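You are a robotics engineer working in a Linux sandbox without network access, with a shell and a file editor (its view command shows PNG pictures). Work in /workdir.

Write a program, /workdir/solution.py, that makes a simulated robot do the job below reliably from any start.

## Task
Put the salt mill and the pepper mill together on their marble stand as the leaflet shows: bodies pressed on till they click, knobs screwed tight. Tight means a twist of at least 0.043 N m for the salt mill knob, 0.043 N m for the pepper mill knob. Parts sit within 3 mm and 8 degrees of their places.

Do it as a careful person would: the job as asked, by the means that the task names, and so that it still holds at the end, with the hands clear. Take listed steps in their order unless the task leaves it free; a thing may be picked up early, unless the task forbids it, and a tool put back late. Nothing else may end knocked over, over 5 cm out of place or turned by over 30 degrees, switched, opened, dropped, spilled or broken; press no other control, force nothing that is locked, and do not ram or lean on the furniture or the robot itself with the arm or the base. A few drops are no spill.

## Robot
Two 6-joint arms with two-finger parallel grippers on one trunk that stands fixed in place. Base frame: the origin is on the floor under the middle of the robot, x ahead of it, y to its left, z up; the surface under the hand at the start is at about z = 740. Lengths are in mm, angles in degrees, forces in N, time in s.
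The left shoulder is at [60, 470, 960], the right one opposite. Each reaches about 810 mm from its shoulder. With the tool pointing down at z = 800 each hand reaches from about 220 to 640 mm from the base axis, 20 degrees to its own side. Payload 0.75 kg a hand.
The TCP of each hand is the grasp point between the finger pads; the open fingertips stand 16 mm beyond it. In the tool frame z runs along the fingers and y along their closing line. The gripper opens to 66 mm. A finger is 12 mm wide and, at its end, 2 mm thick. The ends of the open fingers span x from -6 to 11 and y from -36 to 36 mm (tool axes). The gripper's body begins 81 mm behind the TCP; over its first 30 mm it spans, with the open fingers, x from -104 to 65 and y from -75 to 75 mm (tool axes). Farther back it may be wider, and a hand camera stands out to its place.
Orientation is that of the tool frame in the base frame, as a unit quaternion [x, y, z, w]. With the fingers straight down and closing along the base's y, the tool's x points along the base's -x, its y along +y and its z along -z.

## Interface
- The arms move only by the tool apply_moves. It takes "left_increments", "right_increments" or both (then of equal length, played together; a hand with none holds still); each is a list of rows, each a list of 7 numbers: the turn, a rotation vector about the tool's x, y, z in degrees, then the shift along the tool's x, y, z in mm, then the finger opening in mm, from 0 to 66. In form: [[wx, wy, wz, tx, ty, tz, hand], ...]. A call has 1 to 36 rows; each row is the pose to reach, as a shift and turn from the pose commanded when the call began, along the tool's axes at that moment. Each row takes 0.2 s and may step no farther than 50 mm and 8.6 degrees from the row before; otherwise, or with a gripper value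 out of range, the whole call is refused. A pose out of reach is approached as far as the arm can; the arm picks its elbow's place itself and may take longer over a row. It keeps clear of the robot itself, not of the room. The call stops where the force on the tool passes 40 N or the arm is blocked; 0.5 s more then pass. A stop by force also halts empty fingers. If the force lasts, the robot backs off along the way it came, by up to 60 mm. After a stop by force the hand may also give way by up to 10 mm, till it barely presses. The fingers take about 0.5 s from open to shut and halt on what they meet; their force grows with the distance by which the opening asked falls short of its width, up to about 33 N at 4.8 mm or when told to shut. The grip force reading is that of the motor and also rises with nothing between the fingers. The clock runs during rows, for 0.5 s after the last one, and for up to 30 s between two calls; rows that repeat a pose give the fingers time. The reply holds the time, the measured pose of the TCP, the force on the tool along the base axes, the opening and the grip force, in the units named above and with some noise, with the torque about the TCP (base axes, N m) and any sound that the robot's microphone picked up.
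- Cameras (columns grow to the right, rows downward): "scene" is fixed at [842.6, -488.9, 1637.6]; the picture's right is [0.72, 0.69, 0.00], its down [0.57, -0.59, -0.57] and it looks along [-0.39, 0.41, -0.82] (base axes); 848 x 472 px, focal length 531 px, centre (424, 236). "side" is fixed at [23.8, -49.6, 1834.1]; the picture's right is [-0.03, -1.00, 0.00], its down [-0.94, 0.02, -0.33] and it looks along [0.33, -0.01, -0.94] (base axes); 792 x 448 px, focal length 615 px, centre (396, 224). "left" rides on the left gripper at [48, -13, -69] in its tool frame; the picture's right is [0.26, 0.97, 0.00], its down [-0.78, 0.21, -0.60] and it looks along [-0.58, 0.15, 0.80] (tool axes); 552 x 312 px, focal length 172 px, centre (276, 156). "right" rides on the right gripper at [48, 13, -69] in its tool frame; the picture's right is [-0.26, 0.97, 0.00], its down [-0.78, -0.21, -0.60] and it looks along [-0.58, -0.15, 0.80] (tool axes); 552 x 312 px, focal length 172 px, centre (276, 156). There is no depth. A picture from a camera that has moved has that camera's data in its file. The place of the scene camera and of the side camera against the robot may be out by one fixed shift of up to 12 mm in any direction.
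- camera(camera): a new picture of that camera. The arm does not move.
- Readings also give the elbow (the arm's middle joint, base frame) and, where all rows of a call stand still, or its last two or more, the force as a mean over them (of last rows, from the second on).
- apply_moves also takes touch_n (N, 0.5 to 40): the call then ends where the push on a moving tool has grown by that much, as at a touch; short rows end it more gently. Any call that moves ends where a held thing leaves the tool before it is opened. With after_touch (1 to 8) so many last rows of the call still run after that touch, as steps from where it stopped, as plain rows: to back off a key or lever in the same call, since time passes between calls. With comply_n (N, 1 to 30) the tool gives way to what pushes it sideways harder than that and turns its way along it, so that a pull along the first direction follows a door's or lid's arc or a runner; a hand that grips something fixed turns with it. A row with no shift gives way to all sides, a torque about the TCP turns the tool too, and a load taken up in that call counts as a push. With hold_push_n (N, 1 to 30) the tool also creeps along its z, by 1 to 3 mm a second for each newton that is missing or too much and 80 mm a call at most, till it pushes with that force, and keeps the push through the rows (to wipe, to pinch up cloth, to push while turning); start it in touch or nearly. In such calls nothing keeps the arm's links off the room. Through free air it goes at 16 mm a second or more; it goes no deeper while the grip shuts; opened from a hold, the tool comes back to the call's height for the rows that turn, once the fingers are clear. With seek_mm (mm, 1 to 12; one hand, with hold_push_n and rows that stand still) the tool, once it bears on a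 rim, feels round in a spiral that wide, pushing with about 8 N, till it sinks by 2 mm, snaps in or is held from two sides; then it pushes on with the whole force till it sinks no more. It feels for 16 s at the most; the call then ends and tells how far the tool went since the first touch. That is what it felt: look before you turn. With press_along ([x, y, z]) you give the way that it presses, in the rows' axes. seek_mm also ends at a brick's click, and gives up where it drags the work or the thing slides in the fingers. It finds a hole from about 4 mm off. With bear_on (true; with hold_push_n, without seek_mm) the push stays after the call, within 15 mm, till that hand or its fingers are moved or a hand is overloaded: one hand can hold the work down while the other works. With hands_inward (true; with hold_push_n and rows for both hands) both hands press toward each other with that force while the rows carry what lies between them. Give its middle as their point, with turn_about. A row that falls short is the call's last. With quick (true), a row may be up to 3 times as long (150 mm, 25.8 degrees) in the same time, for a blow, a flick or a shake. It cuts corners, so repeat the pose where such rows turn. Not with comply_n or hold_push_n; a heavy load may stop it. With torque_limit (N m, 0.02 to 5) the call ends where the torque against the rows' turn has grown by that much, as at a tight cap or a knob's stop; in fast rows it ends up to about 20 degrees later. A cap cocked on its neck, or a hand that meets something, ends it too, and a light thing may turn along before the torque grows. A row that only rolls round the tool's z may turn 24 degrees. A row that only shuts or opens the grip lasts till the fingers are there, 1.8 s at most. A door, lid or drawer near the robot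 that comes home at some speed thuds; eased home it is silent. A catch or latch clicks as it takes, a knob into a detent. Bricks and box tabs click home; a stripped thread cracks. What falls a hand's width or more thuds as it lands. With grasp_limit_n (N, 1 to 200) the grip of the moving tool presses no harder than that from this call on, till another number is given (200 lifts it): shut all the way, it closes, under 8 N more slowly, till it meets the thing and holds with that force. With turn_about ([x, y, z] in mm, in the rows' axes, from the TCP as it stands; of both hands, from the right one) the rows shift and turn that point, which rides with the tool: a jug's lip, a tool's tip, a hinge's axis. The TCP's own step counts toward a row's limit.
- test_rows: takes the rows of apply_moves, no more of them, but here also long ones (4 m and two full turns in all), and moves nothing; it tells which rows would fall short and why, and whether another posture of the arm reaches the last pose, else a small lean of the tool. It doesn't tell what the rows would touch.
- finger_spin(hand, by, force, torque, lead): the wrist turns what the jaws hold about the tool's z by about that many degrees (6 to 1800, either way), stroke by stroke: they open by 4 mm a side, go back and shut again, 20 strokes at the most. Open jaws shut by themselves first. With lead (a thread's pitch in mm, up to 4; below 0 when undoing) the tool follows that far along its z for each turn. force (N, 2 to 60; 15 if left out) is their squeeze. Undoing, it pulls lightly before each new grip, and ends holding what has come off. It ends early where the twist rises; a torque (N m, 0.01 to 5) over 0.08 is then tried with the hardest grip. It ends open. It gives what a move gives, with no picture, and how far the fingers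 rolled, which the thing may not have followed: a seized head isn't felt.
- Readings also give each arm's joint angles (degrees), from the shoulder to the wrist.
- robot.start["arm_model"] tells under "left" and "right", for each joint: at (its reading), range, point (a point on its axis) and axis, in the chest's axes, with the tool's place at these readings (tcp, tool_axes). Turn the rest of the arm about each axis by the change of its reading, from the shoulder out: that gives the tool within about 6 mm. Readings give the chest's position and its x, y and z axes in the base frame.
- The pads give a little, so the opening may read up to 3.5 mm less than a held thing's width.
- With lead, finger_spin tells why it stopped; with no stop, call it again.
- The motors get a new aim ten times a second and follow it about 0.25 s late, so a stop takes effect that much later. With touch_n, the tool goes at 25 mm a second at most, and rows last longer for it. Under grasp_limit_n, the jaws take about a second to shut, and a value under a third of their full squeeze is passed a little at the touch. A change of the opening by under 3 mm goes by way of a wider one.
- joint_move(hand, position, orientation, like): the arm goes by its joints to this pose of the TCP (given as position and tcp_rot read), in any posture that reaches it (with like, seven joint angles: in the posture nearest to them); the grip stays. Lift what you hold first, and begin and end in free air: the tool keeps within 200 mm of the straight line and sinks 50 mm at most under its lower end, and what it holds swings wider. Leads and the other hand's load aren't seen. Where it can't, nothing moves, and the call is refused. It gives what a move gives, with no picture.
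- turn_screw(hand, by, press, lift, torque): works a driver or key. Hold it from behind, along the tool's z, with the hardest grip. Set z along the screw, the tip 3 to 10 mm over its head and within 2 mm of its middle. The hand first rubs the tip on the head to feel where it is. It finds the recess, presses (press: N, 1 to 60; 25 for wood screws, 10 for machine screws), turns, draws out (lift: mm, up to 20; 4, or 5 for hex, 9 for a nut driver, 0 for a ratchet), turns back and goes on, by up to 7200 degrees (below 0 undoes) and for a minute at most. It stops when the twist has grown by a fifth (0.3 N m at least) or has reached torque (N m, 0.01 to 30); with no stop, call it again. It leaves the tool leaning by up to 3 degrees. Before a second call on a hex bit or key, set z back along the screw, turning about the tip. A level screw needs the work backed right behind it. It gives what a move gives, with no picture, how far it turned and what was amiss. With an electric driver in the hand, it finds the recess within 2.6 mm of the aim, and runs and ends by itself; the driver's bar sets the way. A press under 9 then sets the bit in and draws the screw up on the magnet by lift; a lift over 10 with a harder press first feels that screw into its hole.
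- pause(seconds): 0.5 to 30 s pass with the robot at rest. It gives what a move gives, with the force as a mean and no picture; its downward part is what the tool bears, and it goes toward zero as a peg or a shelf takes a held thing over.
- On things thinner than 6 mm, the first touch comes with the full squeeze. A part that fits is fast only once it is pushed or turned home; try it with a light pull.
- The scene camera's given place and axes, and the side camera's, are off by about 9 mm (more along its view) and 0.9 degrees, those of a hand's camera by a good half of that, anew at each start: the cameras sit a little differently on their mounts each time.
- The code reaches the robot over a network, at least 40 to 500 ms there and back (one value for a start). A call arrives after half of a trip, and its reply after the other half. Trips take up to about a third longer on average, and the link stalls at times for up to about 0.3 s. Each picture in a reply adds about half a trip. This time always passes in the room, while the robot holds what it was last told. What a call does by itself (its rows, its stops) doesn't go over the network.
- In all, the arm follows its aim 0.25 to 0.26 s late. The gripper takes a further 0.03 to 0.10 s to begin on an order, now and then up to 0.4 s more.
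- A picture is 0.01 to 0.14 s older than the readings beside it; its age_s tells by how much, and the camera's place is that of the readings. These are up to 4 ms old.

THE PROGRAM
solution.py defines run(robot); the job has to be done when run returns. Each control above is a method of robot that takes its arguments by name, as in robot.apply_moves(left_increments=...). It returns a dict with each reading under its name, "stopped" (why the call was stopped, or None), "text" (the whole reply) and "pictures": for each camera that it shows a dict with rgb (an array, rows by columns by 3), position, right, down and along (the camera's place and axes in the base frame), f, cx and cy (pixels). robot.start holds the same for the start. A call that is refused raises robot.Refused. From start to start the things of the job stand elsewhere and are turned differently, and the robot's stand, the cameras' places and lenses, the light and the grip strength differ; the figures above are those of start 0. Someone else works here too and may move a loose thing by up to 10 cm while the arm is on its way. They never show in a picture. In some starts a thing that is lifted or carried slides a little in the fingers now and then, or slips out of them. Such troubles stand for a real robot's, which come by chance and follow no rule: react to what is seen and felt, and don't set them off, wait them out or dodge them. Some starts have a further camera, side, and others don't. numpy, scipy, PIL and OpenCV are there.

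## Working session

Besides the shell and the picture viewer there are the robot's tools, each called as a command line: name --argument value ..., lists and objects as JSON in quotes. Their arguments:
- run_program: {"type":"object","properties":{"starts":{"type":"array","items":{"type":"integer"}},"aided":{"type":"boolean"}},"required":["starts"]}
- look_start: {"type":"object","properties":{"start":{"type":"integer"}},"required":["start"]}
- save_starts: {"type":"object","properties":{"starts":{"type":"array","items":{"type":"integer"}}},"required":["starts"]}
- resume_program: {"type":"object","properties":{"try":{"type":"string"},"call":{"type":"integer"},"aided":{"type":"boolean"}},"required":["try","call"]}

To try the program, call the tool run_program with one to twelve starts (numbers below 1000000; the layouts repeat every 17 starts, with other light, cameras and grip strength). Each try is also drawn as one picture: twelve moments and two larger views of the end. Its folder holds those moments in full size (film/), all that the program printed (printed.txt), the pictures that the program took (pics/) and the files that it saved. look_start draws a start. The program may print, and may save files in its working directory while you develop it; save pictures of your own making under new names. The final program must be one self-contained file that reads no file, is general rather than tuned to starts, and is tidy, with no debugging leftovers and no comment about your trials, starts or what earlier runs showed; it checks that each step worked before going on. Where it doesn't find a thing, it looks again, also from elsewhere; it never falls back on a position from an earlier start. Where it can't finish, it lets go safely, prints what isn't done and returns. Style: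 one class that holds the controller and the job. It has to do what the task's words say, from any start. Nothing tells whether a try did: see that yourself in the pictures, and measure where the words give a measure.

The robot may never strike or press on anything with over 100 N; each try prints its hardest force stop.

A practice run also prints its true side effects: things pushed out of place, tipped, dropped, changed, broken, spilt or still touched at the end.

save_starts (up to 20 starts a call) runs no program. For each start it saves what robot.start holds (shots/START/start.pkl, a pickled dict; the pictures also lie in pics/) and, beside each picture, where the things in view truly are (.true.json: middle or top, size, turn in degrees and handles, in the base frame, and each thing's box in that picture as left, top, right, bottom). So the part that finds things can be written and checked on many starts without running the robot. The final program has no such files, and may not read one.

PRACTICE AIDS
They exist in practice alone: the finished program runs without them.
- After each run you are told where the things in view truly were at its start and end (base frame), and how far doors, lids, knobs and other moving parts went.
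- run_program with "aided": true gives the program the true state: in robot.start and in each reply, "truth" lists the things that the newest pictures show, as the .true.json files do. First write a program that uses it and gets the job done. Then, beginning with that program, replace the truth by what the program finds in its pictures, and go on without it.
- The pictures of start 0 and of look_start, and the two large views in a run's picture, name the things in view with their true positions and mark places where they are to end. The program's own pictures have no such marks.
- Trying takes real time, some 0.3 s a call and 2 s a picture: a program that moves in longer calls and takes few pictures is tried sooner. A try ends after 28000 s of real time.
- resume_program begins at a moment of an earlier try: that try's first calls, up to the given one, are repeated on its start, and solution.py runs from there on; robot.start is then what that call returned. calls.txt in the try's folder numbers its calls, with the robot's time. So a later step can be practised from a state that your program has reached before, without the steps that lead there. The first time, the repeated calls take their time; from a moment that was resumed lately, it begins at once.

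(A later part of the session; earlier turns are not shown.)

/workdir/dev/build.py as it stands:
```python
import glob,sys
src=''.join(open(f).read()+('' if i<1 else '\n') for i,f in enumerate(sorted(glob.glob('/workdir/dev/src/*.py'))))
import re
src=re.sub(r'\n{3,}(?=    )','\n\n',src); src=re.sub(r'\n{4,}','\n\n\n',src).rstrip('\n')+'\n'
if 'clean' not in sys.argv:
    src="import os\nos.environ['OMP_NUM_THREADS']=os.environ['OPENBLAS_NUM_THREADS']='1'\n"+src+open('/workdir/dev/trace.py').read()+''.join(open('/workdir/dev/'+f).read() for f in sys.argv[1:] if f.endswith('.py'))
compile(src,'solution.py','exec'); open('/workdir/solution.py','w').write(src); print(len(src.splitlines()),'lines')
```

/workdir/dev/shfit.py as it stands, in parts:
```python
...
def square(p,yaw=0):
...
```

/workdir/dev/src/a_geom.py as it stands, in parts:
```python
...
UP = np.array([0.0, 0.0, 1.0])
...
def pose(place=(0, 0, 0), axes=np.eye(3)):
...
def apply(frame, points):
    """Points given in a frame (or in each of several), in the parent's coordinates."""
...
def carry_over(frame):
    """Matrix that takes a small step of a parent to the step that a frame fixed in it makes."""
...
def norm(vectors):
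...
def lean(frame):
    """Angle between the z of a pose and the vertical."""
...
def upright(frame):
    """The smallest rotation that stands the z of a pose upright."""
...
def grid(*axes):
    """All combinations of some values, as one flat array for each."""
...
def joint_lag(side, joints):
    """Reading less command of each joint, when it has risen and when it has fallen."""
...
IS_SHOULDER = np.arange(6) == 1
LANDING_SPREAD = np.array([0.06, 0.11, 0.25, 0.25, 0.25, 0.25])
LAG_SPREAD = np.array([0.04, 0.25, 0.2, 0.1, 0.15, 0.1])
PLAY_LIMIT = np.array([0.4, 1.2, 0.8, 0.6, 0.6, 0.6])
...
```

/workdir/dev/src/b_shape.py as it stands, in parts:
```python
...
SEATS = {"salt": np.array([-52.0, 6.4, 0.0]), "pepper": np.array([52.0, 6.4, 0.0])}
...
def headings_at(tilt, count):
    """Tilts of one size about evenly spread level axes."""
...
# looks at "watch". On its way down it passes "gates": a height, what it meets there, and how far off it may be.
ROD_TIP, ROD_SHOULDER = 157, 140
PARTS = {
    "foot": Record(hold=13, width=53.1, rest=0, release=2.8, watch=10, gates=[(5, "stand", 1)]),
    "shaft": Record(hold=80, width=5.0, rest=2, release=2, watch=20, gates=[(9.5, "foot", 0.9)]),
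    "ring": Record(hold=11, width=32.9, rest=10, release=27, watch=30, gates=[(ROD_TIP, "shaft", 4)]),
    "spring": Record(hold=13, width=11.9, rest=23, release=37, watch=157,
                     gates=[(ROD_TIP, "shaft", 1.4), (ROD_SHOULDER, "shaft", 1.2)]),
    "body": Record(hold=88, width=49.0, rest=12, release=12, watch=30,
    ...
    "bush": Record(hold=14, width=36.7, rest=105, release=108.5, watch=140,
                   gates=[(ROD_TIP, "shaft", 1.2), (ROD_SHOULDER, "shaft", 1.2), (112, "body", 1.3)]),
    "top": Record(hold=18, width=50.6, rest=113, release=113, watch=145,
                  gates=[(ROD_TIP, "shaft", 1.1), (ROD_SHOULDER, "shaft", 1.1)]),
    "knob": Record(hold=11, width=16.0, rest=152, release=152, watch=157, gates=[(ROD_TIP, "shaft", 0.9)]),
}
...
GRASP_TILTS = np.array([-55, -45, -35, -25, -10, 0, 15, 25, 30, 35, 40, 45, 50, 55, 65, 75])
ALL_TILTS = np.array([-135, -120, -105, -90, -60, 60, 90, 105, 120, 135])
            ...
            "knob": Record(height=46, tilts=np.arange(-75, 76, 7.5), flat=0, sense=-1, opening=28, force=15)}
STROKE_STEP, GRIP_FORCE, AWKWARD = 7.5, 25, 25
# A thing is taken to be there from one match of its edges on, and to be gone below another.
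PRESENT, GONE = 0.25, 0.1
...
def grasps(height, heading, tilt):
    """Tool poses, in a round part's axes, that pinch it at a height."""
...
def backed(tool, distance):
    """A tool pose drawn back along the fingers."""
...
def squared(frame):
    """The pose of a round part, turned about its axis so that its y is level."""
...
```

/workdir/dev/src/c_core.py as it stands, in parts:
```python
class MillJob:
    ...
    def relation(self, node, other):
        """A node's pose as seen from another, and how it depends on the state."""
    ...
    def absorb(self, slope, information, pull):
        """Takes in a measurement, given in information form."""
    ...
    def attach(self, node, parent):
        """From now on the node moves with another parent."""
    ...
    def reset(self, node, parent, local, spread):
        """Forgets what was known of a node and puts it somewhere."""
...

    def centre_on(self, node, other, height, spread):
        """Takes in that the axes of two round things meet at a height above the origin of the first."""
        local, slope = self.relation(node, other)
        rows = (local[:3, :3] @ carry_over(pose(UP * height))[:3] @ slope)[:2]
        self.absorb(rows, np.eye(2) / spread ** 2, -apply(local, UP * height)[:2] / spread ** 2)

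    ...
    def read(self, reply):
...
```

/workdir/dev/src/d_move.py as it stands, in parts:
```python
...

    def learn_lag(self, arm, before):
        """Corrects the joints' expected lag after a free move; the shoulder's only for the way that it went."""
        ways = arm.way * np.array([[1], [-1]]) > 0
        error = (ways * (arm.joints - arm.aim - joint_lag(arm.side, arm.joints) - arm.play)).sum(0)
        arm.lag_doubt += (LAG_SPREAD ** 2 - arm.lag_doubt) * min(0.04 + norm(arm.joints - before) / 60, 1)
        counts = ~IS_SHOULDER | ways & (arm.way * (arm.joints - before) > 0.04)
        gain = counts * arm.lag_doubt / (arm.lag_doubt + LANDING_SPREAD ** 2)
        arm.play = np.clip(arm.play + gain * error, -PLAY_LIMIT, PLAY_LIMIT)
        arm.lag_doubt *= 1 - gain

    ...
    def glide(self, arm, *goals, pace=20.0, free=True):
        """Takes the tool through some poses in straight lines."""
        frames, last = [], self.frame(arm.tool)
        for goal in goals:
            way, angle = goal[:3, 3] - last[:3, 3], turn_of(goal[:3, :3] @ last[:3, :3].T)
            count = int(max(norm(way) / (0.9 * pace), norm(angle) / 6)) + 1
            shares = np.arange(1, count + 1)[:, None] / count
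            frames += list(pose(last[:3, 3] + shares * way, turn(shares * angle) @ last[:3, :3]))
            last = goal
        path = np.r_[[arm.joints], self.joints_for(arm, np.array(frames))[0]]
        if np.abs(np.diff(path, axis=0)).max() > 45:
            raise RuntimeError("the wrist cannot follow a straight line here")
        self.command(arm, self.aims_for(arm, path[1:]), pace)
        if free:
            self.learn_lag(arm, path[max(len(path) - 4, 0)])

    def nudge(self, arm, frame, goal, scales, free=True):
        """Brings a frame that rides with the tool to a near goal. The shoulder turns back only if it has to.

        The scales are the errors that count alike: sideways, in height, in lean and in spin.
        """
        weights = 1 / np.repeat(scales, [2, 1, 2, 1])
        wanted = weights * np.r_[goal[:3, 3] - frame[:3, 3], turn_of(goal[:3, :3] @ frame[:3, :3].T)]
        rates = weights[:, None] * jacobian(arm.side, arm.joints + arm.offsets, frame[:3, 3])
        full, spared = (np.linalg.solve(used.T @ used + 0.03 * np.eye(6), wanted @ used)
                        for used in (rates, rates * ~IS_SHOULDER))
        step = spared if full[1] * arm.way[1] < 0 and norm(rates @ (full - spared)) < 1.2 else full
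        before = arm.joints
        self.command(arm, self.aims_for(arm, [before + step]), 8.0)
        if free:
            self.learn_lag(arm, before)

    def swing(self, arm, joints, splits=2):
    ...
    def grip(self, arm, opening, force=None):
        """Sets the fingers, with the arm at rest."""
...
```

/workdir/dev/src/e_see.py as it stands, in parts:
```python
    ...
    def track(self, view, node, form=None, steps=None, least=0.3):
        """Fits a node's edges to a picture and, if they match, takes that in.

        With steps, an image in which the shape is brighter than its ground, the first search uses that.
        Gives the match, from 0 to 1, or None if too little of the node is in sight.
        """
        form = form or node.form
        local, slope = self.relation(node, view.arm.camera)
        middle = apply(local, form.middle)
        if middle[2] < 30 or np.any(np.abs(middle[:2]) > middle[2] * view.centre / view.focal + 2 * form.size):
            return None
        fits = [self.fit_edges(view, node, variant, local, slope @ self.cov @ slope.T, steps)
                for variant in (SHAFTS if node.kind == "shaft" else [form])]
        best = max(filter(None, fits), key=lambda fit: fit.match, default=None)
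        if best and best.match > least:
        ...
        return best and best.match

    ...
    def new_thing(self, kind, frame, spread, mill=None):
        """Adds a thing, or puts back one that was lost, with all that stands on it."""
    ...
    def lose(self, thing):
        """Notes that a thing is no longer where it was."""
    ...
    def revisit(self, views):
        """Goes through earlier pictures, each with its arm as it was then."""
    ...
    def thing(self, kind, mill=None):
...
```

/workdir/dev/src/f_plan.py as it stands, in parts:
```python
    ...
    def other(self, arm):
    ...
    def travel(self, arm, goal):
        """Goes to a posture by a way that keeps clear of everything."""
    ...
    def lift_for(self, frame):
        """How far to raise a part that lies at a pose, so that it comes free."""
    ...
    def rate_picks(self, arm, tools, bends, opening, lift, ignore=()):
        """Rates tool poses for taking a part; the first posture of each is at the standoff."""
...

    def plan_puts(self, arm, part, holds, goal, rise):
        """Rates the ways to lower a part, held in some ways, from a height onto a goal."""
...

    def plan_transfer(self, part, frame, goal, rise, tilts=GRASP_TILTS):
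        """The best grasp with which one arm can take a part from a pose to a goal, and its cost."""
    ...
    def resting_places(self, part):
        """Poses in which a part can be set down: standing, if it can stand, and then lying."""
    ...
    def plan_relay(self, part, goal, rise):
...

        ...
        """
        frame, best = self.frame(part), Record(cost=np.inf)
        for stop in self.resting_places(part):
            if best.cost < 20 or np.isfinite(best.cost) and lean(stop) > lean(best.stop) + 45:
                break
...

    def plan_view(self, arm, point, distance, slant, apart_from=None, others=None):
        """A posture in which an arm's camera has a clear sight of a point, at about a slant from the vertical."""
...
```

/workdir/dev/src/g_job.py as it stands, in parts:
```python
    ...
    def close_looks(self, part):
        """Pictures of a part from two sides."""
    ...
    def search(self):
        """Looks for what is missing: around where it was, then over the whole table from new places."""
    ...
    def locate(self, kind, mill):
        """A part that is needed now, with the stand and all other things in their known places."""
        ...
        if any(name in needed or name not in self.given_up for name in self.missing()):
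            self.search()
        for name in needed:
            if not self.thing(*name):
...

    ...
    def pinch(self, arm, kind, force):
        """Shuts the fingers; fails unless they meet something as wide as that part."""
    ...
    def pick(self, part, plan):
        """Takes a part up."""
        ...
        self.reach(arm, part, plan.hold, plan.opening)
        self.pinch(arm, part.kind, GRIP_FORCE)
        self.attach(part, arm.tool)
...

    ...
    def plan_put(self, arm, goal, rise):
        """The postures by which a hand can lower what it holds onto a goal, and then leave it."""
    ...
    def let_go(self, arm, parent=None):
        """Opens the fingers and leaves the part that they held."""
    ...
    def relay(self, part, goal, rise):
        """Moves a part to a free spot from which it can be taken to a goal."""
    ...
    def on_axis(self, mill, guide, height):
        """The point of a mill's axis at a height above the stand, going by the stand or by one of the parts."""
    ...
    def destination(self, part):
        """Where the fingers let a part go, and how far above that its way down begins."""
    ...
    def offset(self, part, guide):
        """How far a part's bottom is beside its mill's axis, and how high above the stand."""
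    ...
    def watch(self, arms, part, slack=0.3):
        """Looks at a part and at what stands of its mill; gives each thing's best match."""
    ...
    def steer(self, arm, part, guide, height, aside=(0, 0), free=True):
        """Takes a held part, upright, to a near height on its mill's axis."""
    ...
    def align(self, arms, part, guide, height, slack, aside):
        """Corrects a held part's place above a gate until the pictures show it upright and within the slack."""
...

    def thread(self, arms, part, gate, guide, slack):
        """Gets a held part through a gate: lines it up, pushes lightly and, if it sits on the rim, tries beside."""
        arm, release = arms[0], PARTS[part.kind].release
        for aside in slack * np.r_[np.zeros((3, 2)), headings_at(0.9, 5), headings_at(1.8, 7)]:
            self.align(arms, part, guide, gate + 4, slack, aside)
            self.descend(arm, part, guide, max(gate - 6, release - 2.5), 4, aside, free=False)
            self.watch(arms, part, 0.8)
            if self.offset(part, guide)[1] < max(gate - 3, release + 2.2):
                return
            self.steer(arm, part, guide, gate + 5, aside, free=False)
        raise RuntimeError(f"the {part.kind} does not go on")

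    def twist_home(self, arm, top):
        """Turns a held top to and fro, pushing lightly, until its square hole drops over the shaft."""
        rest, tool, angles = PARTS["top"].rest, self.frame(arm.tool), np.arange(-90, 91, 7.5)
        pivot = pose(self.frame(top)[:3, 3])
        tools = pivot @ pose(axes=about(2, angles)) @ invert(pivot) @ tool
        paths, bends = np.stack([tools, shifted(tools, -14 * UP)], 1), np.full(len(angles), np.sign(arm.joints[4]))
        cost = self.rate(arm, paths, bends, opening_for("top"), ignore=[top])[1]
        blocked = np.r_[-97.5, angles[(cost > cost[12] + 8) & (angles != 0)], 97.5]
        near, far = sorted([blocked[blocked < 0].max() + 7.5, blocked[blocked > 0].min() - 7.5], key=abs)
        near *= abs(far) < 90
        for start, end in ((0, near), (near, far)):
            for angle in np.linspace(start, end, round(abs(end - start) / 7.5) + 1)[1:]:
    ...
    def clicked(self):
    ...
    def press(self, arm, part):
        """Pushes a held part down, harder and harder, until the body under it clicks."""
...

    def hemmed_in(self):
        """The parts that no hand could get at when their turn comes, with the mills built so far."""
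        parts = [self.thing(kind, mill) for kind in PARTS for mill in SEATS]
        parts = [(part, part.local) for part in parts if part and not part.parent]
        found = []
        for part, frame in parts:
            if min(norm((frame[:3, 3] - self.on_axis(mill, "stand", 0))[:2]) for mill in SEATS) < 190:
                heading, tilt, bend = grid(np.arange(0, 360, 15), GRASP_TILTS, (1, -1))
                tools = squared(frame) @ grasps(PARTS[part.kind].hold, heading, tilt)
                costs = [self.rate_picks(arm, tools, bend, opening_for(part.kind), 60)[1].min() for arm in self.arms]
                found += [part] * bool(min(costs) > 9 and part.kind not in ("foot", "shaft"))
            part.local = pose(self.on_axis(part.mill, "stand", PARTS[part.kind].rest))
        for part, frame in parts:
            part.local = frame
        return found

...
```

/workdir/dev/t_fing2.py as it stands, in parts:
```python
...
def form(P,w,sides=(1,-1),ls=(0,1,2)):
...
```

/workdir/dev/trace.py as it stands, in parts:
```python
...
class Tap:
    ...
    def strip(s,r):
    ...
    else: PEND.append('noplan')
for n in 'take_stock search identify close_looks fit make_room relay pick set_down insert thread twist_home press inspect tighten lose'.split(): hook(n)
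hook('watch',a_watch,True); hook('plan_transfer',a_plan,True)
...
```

View /tmp/a.png

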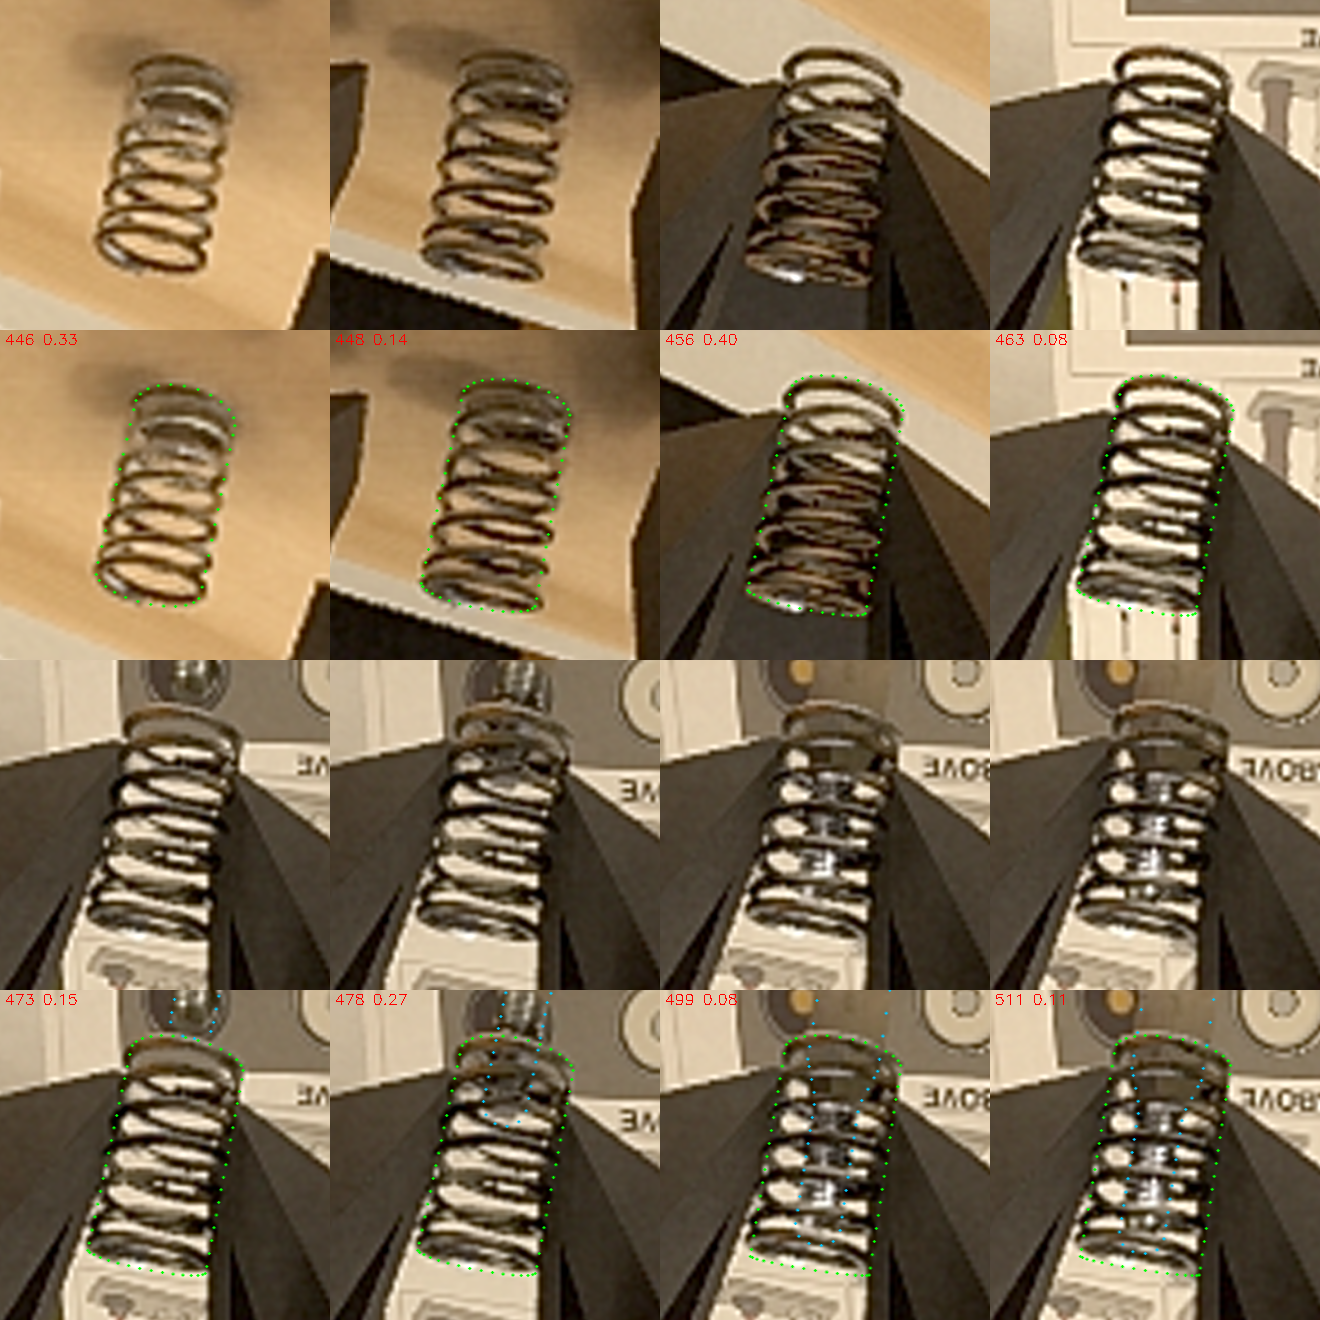

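View /tmp/b.png

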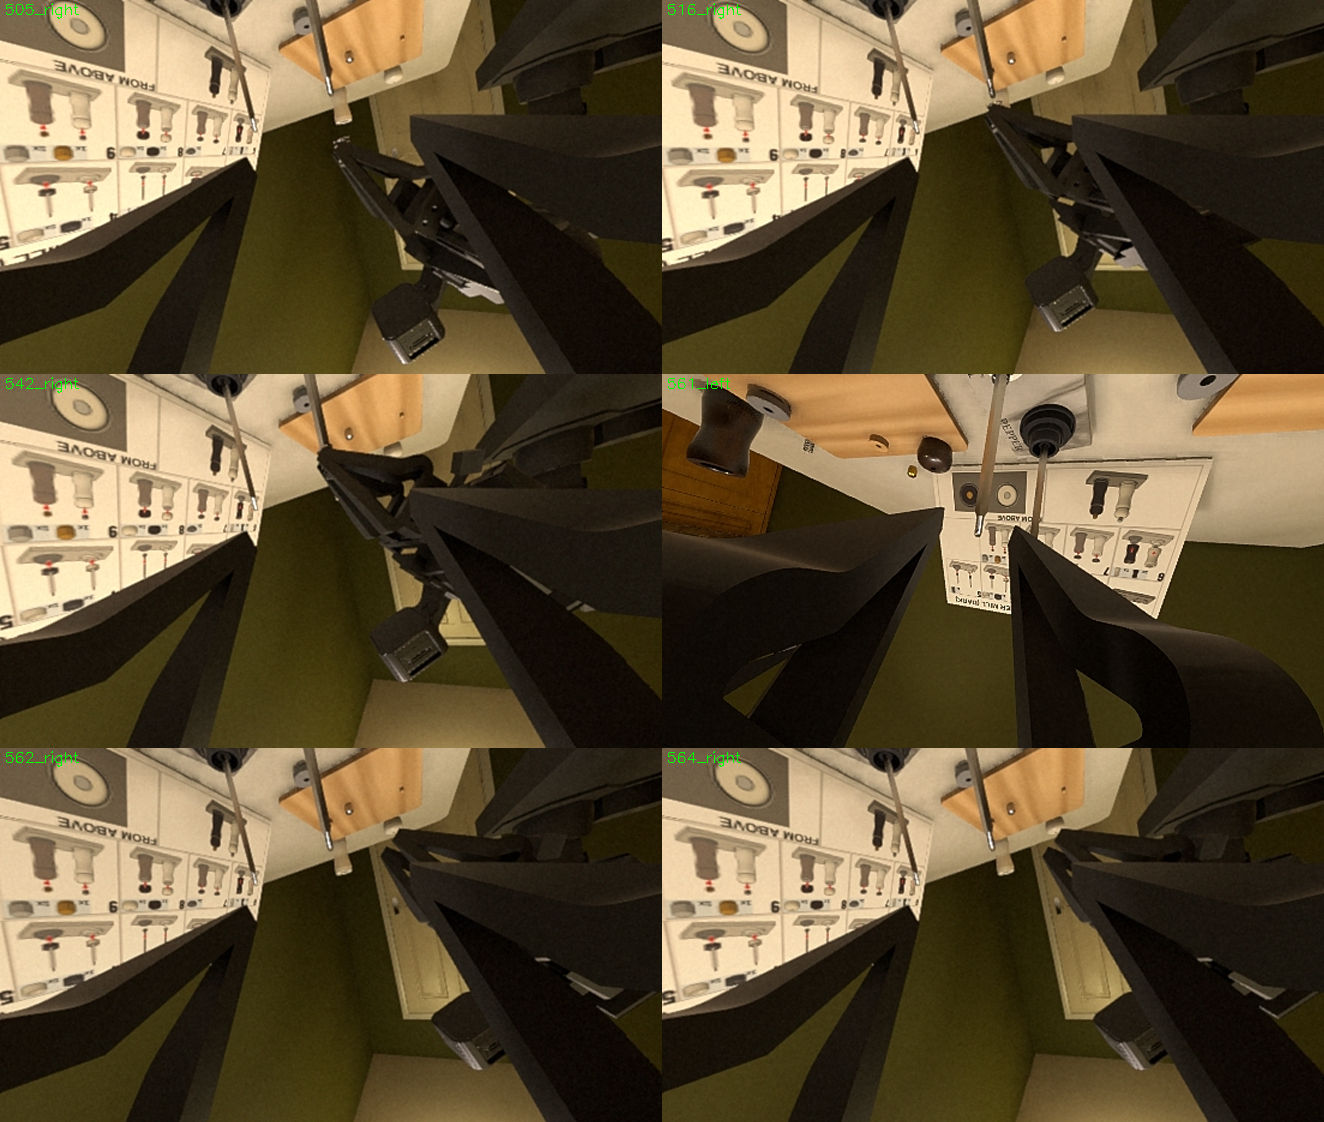

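```bash
cd /workdir/dev; cat > ed.py <<'E'
def sub(f,a,b):
    p='/workdir/dev/src/'+[x for x in __import__('os').listdir('/workdir/dev/src') if x.startswith(f)][0]
    s=open(p).read(); assert s.count(a)==1,(f,s.count(a),a); open(p,'w').write(s.replace(a,b))
def put(f,name,text):
    """replace method `name` by text"""
    import re
    p='/workdir/dev/src/'+[x for x in __import__('os').listdir('/workdir/dev/src') if x.startswith(f)][0]
    s=open(p).read(); a=s.index('    def '+name+'('); m=re.search(r'\n(    def |    # ---|    @|\ndef )',s[a+5:]); b=a+5+m.start()+1 if m else len(s)
    open(p,'w').write(s[:a]+(text.strip('\n')+'\n\n' if text.strip() else '')+s[b:])
E
python - <<'E'
from ed import *
put('d','learn_lag','''
    def learn_lag(self, arm, before, asked):
        """Corrects the joints' expected lag after a free move; the shoulder's only for the way that it was sent."""
        ways = arm.way * np.array([[1], [-1]]) > 0
        error = (ways * (arm.joints - arm.aim - joint_lag(arm.side, arm.joints) - arm.play)).sum(0)
        counts = ~IS_SHOULDER | ways & (np.abs(asked - before) > 0.04)
        arm.lag_doubt += (LAG_SPREAD ** 2 - arm.lag_doubt) * min(0.04 + norm(asked - before) / 60, 1)
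        doubt = np.maximum(arm.lag_doubt, 0.3 * (error ** 2 - 3 * LANDING_SPREAD ** 2))
        gain = counts * doubt / (doubt + LANDING_SPREAD ** 2)
        arm.play = np.clip(arm.play + gain * error, -PLAY_LIMIT, PLAY_LIMIT)
        arm.lag_doubt *= 1 - gain
''')
sub('d','self.learn_lag(arm, path[max(len(path) - 4, 0)])','self.learn_lag(arm, path[max(len(path) - 4, 0)], path[-1])')
sub('d','''        if free:
            self.learn_lag(arm, before)''','''        if free:
            self.learn_lag(arm, before, before + step)''')
sub('d','            self.learn_lag(arm, before)\n        except','            self.learn_lag(arm, before, joints)\n        except')
sub('e','if middle[2] < 30 or np.any(','if middle[2] < (105 if form.coiled else 30) or np.any(')
sub('b','gates=[(ROD_TIP, "shaft", 1.4), (ROD_SHOULDER, "shaft", 1.2)]','gates=[(ROD_TIP, "shaft", 1.6)]')
sub('b','gates=[(ROD_TIP, "shaft", 1.2), (ROD_SHOULDER, "shaft", 1.2), (112, "body", 1.3)]','gates=[(ROD_TIP, "shaft", 1.2), (112, "body", 1.3)]')
sub('b','gates=[(ROD_TIP, "shaft", 1.1), (ROD_SHOULDER, "shaft", 1.1)]','gates=[(ROD_TIP, "shaft", 1.1)]')
sub('b','ROD_TIP, ROD_SHOULDER = 157, 140','ROD_TIP = 157')
sub('b','''watch=157,
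                     gates''','watch=157, gates')
sub('b','''watch=145,
                  gates''','watch=145, gates')
sub('b','STROKE_STEP, GRIP_FORCE, AWKWARD = 7.5, 25, 25','STROKE_STEP, AWKWARD = 7.5, 25')
sub('g','self.pinch(arm, part.kind, GRIP_FORCE)','self.pinch(arm, part.kind, 8 if part.form.coiled else 25)')
put('c','centre_on','''
    def take_in(self, node, other, point, place, spread):
        """Takes in that a point on a node's axis lies at a place in another's frame, as nearly as the spread says."""
        local, slope = self.relation(node, other)
        rows = local[:3, :3] @ carry_over(pose(UP * point))[:3] @ slope
        information = np.diag(1 / np.square(spread))
        self.absorb(rows, information, information @ (place - apply(local, UP * point)))
''')
put('g','descend','''
    def descend(self, arm, part, guide, bottom, step, aside=(0, 0), free=False):
        """Lowers a held part along its mill's axis, unless it is held up; gives the height that it has got to."""
        now = self.offset(part, guide)[1]
        for height in np.linspace(now, bottom, int(abs(now - bottom) / step) + 2)[1:]:
            self.steer(arm, part, guide, height, aside, free)
            now = self.offset(part, guide)[1]
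            if now > height + 4 + 0.3 * step:
                break
        return now
''')
put('g','thread','''
    def thread(self, arms, part, gate, guide, slack):
        """Gets a held part through a gate: lines it up, pushes lightly and, if it sits on the rim, tries beside."""
        arm, release = arms[0], PARTS[part.kind].release
        for aside in slack * np.r_[np.zeros((3, 2)), headings_at(0.9, 5), headings_at(1.8, 7)]:
            self.align(arms, part, guide, gate + 4, slack, aside)
            if self.descend(arm, part, guide, max(gate - 8, release - 3), 4.5, aside) < gate - 5:
                return
            self.watch(arms, part, 0.8)
            if self.offset(part, guide)[1] < max(gate - 3, release + 2.2):
                return
            self.steer(arm, part, guide, gate + 5, aside, free=False)
        raise RuntimeError(f"the {part.kind} does not go on")

    def lower(self, arms, part, guide, bottom):
        """Lowers a part that is on the shaft; where it catches, it is lined up anew."""
        for _ in range(4):
            height = self.descend(arms[0], part, guide, bottom - 1, 12)
            if height < bottom + 4.5:
                return
            self.thread(arms, part, height, guide, 1.2)
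        raise RuntimeError(f"the {part.kind} does not go down")
''')
put('g','insert','''
    def post_watcher(self, arm, part, height, path):
        """Sends the other hand to look at a mill from the side; gives the arms whose cameras see it."""
        watcher, point = self.other(arm), self.on_axis(part.mill, "stand", height)
        joints = self.plan_view(watcher, point, 110, 60, self.frame(arm.camera)[:3, 3], path)
        if joints is None:
            return [arm]
        self.grip(watcher, 66)
        self.travel(watcher, joints)
        return [arm, watcher]

    def insert(self, arm, part):
        """Puts a held part on its mill."""
        spec, stand = PARTS[part.kind], self.thing("stand")
        path = self.plan_put(arm, *self.destination(part))
        self.travel(arm, path[0])
        arms = self.post_watcher(arm, part, spec.watch, path)
        matches = self.watch(arms, part, 1.5)
        if max(matches.get(kind, 0) for kind in ("stand", "foot", "shaft")) < GONE:
            self.lose(stand)
            raise RuntimeError("the stand is not where it was")
        gate, guide, slack = spec.gates[0]
        self.steer(arm, part, guide, gate + 18)
        self.watch(arms, part, 0.8)
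        arm.way_out = [self.frame(arm.tool)]
        self.descend(arm, part, guide, gate + 9, 15, free=True)
        self.thread(arms, part, gate, guide, slack)
        if part.kind == "body":
            self.sounds = ["pop"]
        for gate, guide, slack in spec.gates[1:]:
            self.lower(arms, part, guide if gate < 20 else "shaft", gate + 8)
            self.thread(arms, part, gate, guide, slack)
        if part.kind == "top":
            self.twist_home(arms, part)
        if self.offset(part, guide)[1] > spec.release + 2.2:
            self.lower(arms, part, guide, spec.release)
        if self.sounds[-1:] == ["pop"] and part.kind != "knob":
            self.press(arm, part)
        self.let_go(arm, stand)
        self.inspect(arms, part)
''')
sub('g','''    def twist_home(self, arm, top):''','''    def twist_home(self, arms, top):''')
sub('g','''        rest, tool, angles = PARTS["top"].rest, self.frame(arm.tool), np.arange(-90, 91, 7.5)
''','''        arm, rest = arms[0], PARTS["top"].rest
        self.lower(arms, top, "shaft", rest + 18)
        self.descend(arm, top, "shaft", rest + 6, 4)
        tool, angles = self.frame(arm.tool), np.arange(-90, 91, 7.5)
''')
put('g','inspect','''
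    def inspect(self, arms, part):
        """Checks by the pictures that a part has come to rest in its place, and takes that in."""
        spec, stand = PARTS[part.kind], self.thing("stand")
        seat = SEATS[part.mill] + UP * spec.rest
        place = (part.local[:3, 3] + seat) / 2 if spec.release < spec.rest + 5 else seat
        self.reset(part, stand, pose([*place[:2], seat[2]], upright(part.local) @ part.local[:3, :3]), [1, 1, 1.2, 2, 2, 0])
        part.fitted = False
        matches = [self.watch(arms, part).get(part.kind) for _ in range(2)]
        if part.kind not in ("ring", "spring") and max([GONE] * (None in matches) + list(filter(None, matches))) < GONE:
            self.lose(part)
            raise RuntimeError(f"the {part.kind} has not stayed on the mill")
        off = part.local[:3, 3] - seat
        if norm(off[:2]) > 2.5 + 0.02 * spec.rest or abs(off[2]) > 3 or lean(part.local) > 4 + 4 * (spec.rest > 5):
            if np.isfinite(self.pick_cost(part, self.frame(part))):
                self.attach(part, None)
                raise RuntimeError(f"the {part.kind} does not sit right")
        part.fitted = True
        if part.kind in ("top", "knob"):
            shaft = self.thing("shaft", part.mill)
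            self.take_in(part, shaft, part.form.height * (part.kind == "top"), UP * 150, [0.4, 0.4, 99])
        else:
            self.take_in(part, stand, 0, seat, [0.8, 0.8, 0.5])
        if part.kind not in ("shaft", "knob"):
            self.take_in(part, stand, 100, seat + UP * 100, [1.2, 1.2, 99])
''')
put('g','hemmed_in','''
    def hemmed_in(self):
        """The parts that no hand could get at when their turn comes, with the mills built so far."""
        parts = [self.thing(kind, mill) for kind in PARTS for mill in SEATS]
        parts = [(part, part.local) for part in parts if part and not part.parent]
        found = []
        for part, frame in parts:
            near = min(norm((frame[:3, 3] - self.on_axis(mill, "stand", 0))[:2]) for mill in SEATS) < 190
            if near and part.kind not in ("foot", "shaft") and self.pick_cost(part, frame) > 9:
                found.append(part)
            part.local = pose(self.on_axis(part.mill, "stand", PARTS[part.kind].rest))
        for part, frame in parts:
            part.local = frame
        return found
''')
sub('f','''    def plan_puts(''','''    def pick_cost(self, part, frame):
        """The cost of the easiest way to take up a part."""
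        heading, tilt, bend = grid(np.arange(0, 360, 15), np.r_[GRASP_TILTS, ALL_TILTS], (1, -1))
        tools = backed(squared(frame) @ grasps(PARTS[part.kind].hold, heading, tilt), 4 * (lean(frame) > 45))
        return min(self.rate_picks(arm, tools, bend, min(PARTS[part.kind].width + 9, 66), self.lift_for(frame))[1].min()
                   for arm in self.arms)

    def plan_puts(''')
sub('f','''        for stop in self.resting_places(part):
''','''        for stop in self.resting_places(part) if np.isfinite(self.pick_cost(part, frame)) else ():
''')
sub('g','''            self.search()
        for name in needed:''','''            self.search()
        for name in needed:''')
put('g','fit','''
    def fell_into_place(self, kind, mill):
        """Whether a part that was lost above its mill has slid down the shaft to where it belongs."""
        part = next((part for part in self.lost if (part.kind, part.mill) == (kind, mill) and not part.parent), None)
        if not part or not self.thing("stand") or norm(self.offset(part, "stand")[0]) > 8:
            return False
        stand = self.thing("stand")
        self.new_thing(kind, pose(self.on_axis(mill, "stand", PARTS[kind].rest)), [1, 1, 1, 2, 2, 0], mill)
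        matches = []
        for view in self.revisit(self.close_looks(part)):
            self.track(view, stand)
            matches.append(self.track(view, part) or 0)
        if max(matches, default=0) < PRESENT:
            self.lose(part)
            return False
        self.attach(part, stand)
        part.fitted = kind != "body" or self.clicked()
        return part.fitted

    def fit(self, kind, mill):
        """One of the leaflet's steps, for one mill."""
        if self.fell_into_place(kind, mill):
            return
        for relays_left in (2, 1, 0):
            part = self.locate(kind, mill)
            goal, rise = self.destination(part)
            plan = self.plan_transfer(part, self.frame(part), goal, rise)
            if plan.cost < AWKWARD or np.isfinite(plan.cost) and not relays_left:
                break
            self.relay(part, goal, rise)
        else:
            raise RuntimeError(f"the {kind} cannot be gripped")
        self.pick(part, plan)
        self.insert(plan.arm, part)
''')
E
sed -i "s/'take_stock search identify/'fell_into_place lower take_stock search identify/" trace.py; python build.py
```

```text
2134 lines
```

run_program --starts '[0,1]' --aided true

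```text
start 0: the program ran to its end; ended at 2197 s after 1658 calls; force stops 0; side effects: none; picture: runs/035_start0/film.png
truly, at the start (base frame, mm): marble mill stand middle [482.0, -81.0, 751.0], turned 13.0 degrees; salt mill foot middle [362.0, 270.0, 761.0], turned 146.0 degrees; salt mill shaft middle [536.0, 223.0, 831.0], turned -90.0 degrees; salt burr ring middle [330.0, 41.0, 749.0], turned 53.0 degrees; mill spring middle [417.0, 208.0, 763.0], turned -153.0 degrees; mill bush middle [499.0, 65.0, 748.0], turned -45.0 degrees; salt mill top middle [410.0, 405.0, 757.0], turned -112.0 degrees; pepper mill foot middle [325.0, -133.0, 749.0], turned -13.0 degrees; pepper mill shaft middle [536.0, -313.0, 831.0], turned -90.0 degrees; pepper burr ring middle [357.0, -275.0, 761.0], turned 36.0 degrees; mill spring middle [533.0, -465.0, 751.0], turned -47.0 degrees; mill bush middle [451.0, -399.0, 760.0], turned 152.0 degrees; pepper mill top middle [561.0, -228.0, 769.0], turned -18.0 degrees; salt mill body middle [575.0, 394.0, 790.0], turned -20.0 degrees; salt mill knob middle [474.0, 193.0, 762.0], turned 158.0 degrees; pepper mill body middle [456.0, -493.0, 790.0], turned -56.0 degrees
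truly, at the end (base frame, mm): marble mill stand middle [482.0, -81.0, 751.0], turned 13.0 degrees; salt mill foot middle [431.0, -86.0, 767.0], turned -126.0 degrees; salt mill shaft middle [431.0, -86.0, 837.0], turned -86.0 degrees; salt burr ring middle [431.0, -86.0, 777.0], turned 59.0 degrees; mill spring middle [430.0, -87.0, 792.0], turned 13.0 degrees; salt mill top middle [431.0, -86.0, 888.0], turned 14.0 degrees; pepper mill foot middle [532.0, -63.0, 767.0], turned 99.0 degrees; pepper mill shaft middle [532.0, -63.0, 837.0], turned 38.0 degrees; pepper burr ring middle [532.0, -64.0, 777.0], turned -24.0 degrees; mill spring middle [533.0, -63.0, 792.0], turned 101.0 degrees; mill bush middle [532.0, -63.0, 871.0], turned 28.0 degrees; pepper mill top middle [532.0, -63.0, 888.0], turned 47.0 degrees; salt mill body middle [431.0, -86.0, 820.0], turned -5.0 degrees; salt mill knob middle [431.0, -86.0, 915.0], turned 25.0 degrees; pepper mill body middle [532.0, -63.0, 820.0], turned 148.0 degrees; pepper mill knob middle [532.0, -63.0, 915.0], turned -6.0 degrees
Both mills are together, their knobs tight.

start 1: the program ran to its end; ended at 3197 s after 2301 calls; force stops 0; side effects: none; picture: runs/035_start1/film.png
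truly, at the start (base frame, mm): marble mill stand middle [494.0, -21.0, 751.0], turned 23.0 degrees; salt mill foot middle [322.0, 15.0, 749.0], turned -63.0 degrees; salt mill shaft middle [536.0, 273.0, 831.0], turned -90.0 degrees; salt burr ring middle [466.0, 438.0, 749.0], turned -133.0 degrees; mill spring middle [603.0, 246.0, 751.0], turned 81.0 degrees; mill bush middle [309.0, -86.0, 748.0], turned 58.0 degrees; salt mill top middle [462.0, 115.0, 763.0], turned -4.0 degrees; pepper mill foot middle [423.0, -167.0, 761.0], turned -80.0 degrees; pepper mill shaft middle [536.0, -263.0, 831.0], turned -90.0 degrees; pepper burr ring middle [308.0, -221.0, 749.0], turned -178.0 degrees; mill spring middle [478.0, -252.0, 763.0], turned -167.0 degrees; mill bush middle [516.0, -409.0, 754.0], turned 11.0 degrees; pepper mill top middle [463.0, -307.0, 769.0], turned 164.0 degrees; salt mill body middle [366.0, 147.0, 802.0], turned -133.0 degrees; salt mill knob middle [520.0, 431.0, 750.0], turned -77.0 degrees; pepper mill body middle [444.0, -451.0, 790.0], turned -18.0 degrees
truly, at the end (base frame, mm): marble mill stand middle [494.0, -21.0, 751.0], turned 23.0 degrees; salt mill foot middle [444.0, -35.0, 767.0], turned -86.0 degrees; salt mill shaft middle [444.0, -35.0, 837.0], turned -54.0 degrees; salt burr ring middle [444.0, -35.0, 777.0], turned -41.0 degrees; mill spring middle [443.0, -35.0, 792.0], turned -10.0 degrees; mill bush middle [443.0, -35.0, 871.0], turned -169.0 degrees; salt mill top middle [461.0, 103.0, 757.0], turned -7.0 degrees; pepper mill foot middle [540.0, 5.0, 767.0], turned 7.0 degrees; pepper mill shaft middle [540.0, 5.0, 837.0], turned -142.0 degrees; pepper burr ring middle [541.0, 5.0, 777.0], turned 113.0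 degrees; mill spring middle [534.0, -49.0, 764.0], turned -19.0 degrees; mill bush middle [541.0, 5.0, 871.0], turned 135.0 degrees; pepper mill top middle [540.0, 5.0, 888.0], turned -43.0 degrees; salt mill body middle [444.0, -35.0, 820.0], turned -63.0 degrees; salt mill knob middle [520.0, 431.0, 750.0], turned -77.0 degrees; pepper mill body middle [540.0, 5.0, 820.0], turned -165.0 degrees
Making room: there is no way to bring the top to its place.
Making room: there is no way to bring the top to its place.
Making room: there is no way to bring the top to its place.
salt shaft: the shaft does not sit right.
pepper shaft: the spring is not where it was.
pepper ring: the ring has to be taken another way.
pepper ring: the ring has to be taken another way.
pepper ring: the ring has to be taken another way.
pepper ring: the ring has to be taken another way.
pepper ring: the ring has to be taken another way.
salt body: the body is not where it was.
salt body: the body is not where it was.
pepper body: the body is not where it was.
salt top: there is no way to bring the top to its place.
salt top: there is no way to bring the top to its place.
salt top: there is no way to bring the top to its place.
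salt top: there is no way to bring the top to its place.
salt top: there is no way to bring the top to its place.
salt top: there is no way to bring the top to its place.
pepper knob: the knob is not where it was.
pepper knob's tightening: the pepper knob does not go down.
Not done: salt top, salt knob, salt knob's tightening.
```

```bash
cd /workdir/dev; ls; wc -l src/*; cat tr2.py; ls ../runs | tail -8
```

```text
__pycache__
ba.pkl
ba.py
base.py
build.py
cal.pkl
crop.py
crops.py
crops2.py
data.py
ed.py
em.py
exp.py
fing.pkl
fing.py
fing2.pkl
fitlag.py
jl.py
kid.py
lay.py
off.py
ov.py
pnp.py
prep.py
shfit.py
sid.py
src
stop2.py
t10.py
t11.py
t12.py
t13.py
t14.py
t15.py
t16.py
t17.py
t18.py
t19.py
t20.py
t21.py
t22.py
t23.py
t24.py
t25.py
t26.py
t27.py
t28.py
t29.py
t3.py
t30.py
t31.py
t4.py
t5.py
t6.py
t7.py
t8.py
t9.py
t_fing.py
t_fing2.py
t_kin.py
tr.py
tr2.py
trace.py
view.py
vis0.py
wrap.py
x1.py
   200 src/a_geom.py
   421 src/b_shape.py
   122 src/c_core.py
   123 src/d_move.py
   408 src/e_see.py
   248 src/f_plan.py
   509 src/g_job.py
  2031 total
"""compact trace: python tr2.py RUN [lo hi] [v]"""
import sys,re,glob
run=sys.argv[1]; f=glob.glob(f'/workdir/runs/{run}*/trace.txt')[0]; nums=[int(a) for a in sys.argv[2:] if a.isdigit()] or [0,99999]
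for l in open(f):
    try: n=int(l[:4])
    except ValueError: print(l.rstrip()[:200]); continue
    if not nums[0]<=n<=nums[1]: continue
    if 'v' in sys.argv: print(re.sub(' +',' ',re.sub(r'(?<!\d)0\.','.',l.rstrip()))[:330])
    elif re.search(r'^ *\d+ (fit|make_room|tighten|take_st|END|search)|!!|HEARD|STOPPED|REFUSED|found|relay|set_down|lose(?!_)',l) : print(re.sub(' +',' ',l.rstrip())[:200])
029_start33
030_start0
031_start0
032_start0
033_start0
034_start0
035_start0
035_start1
```

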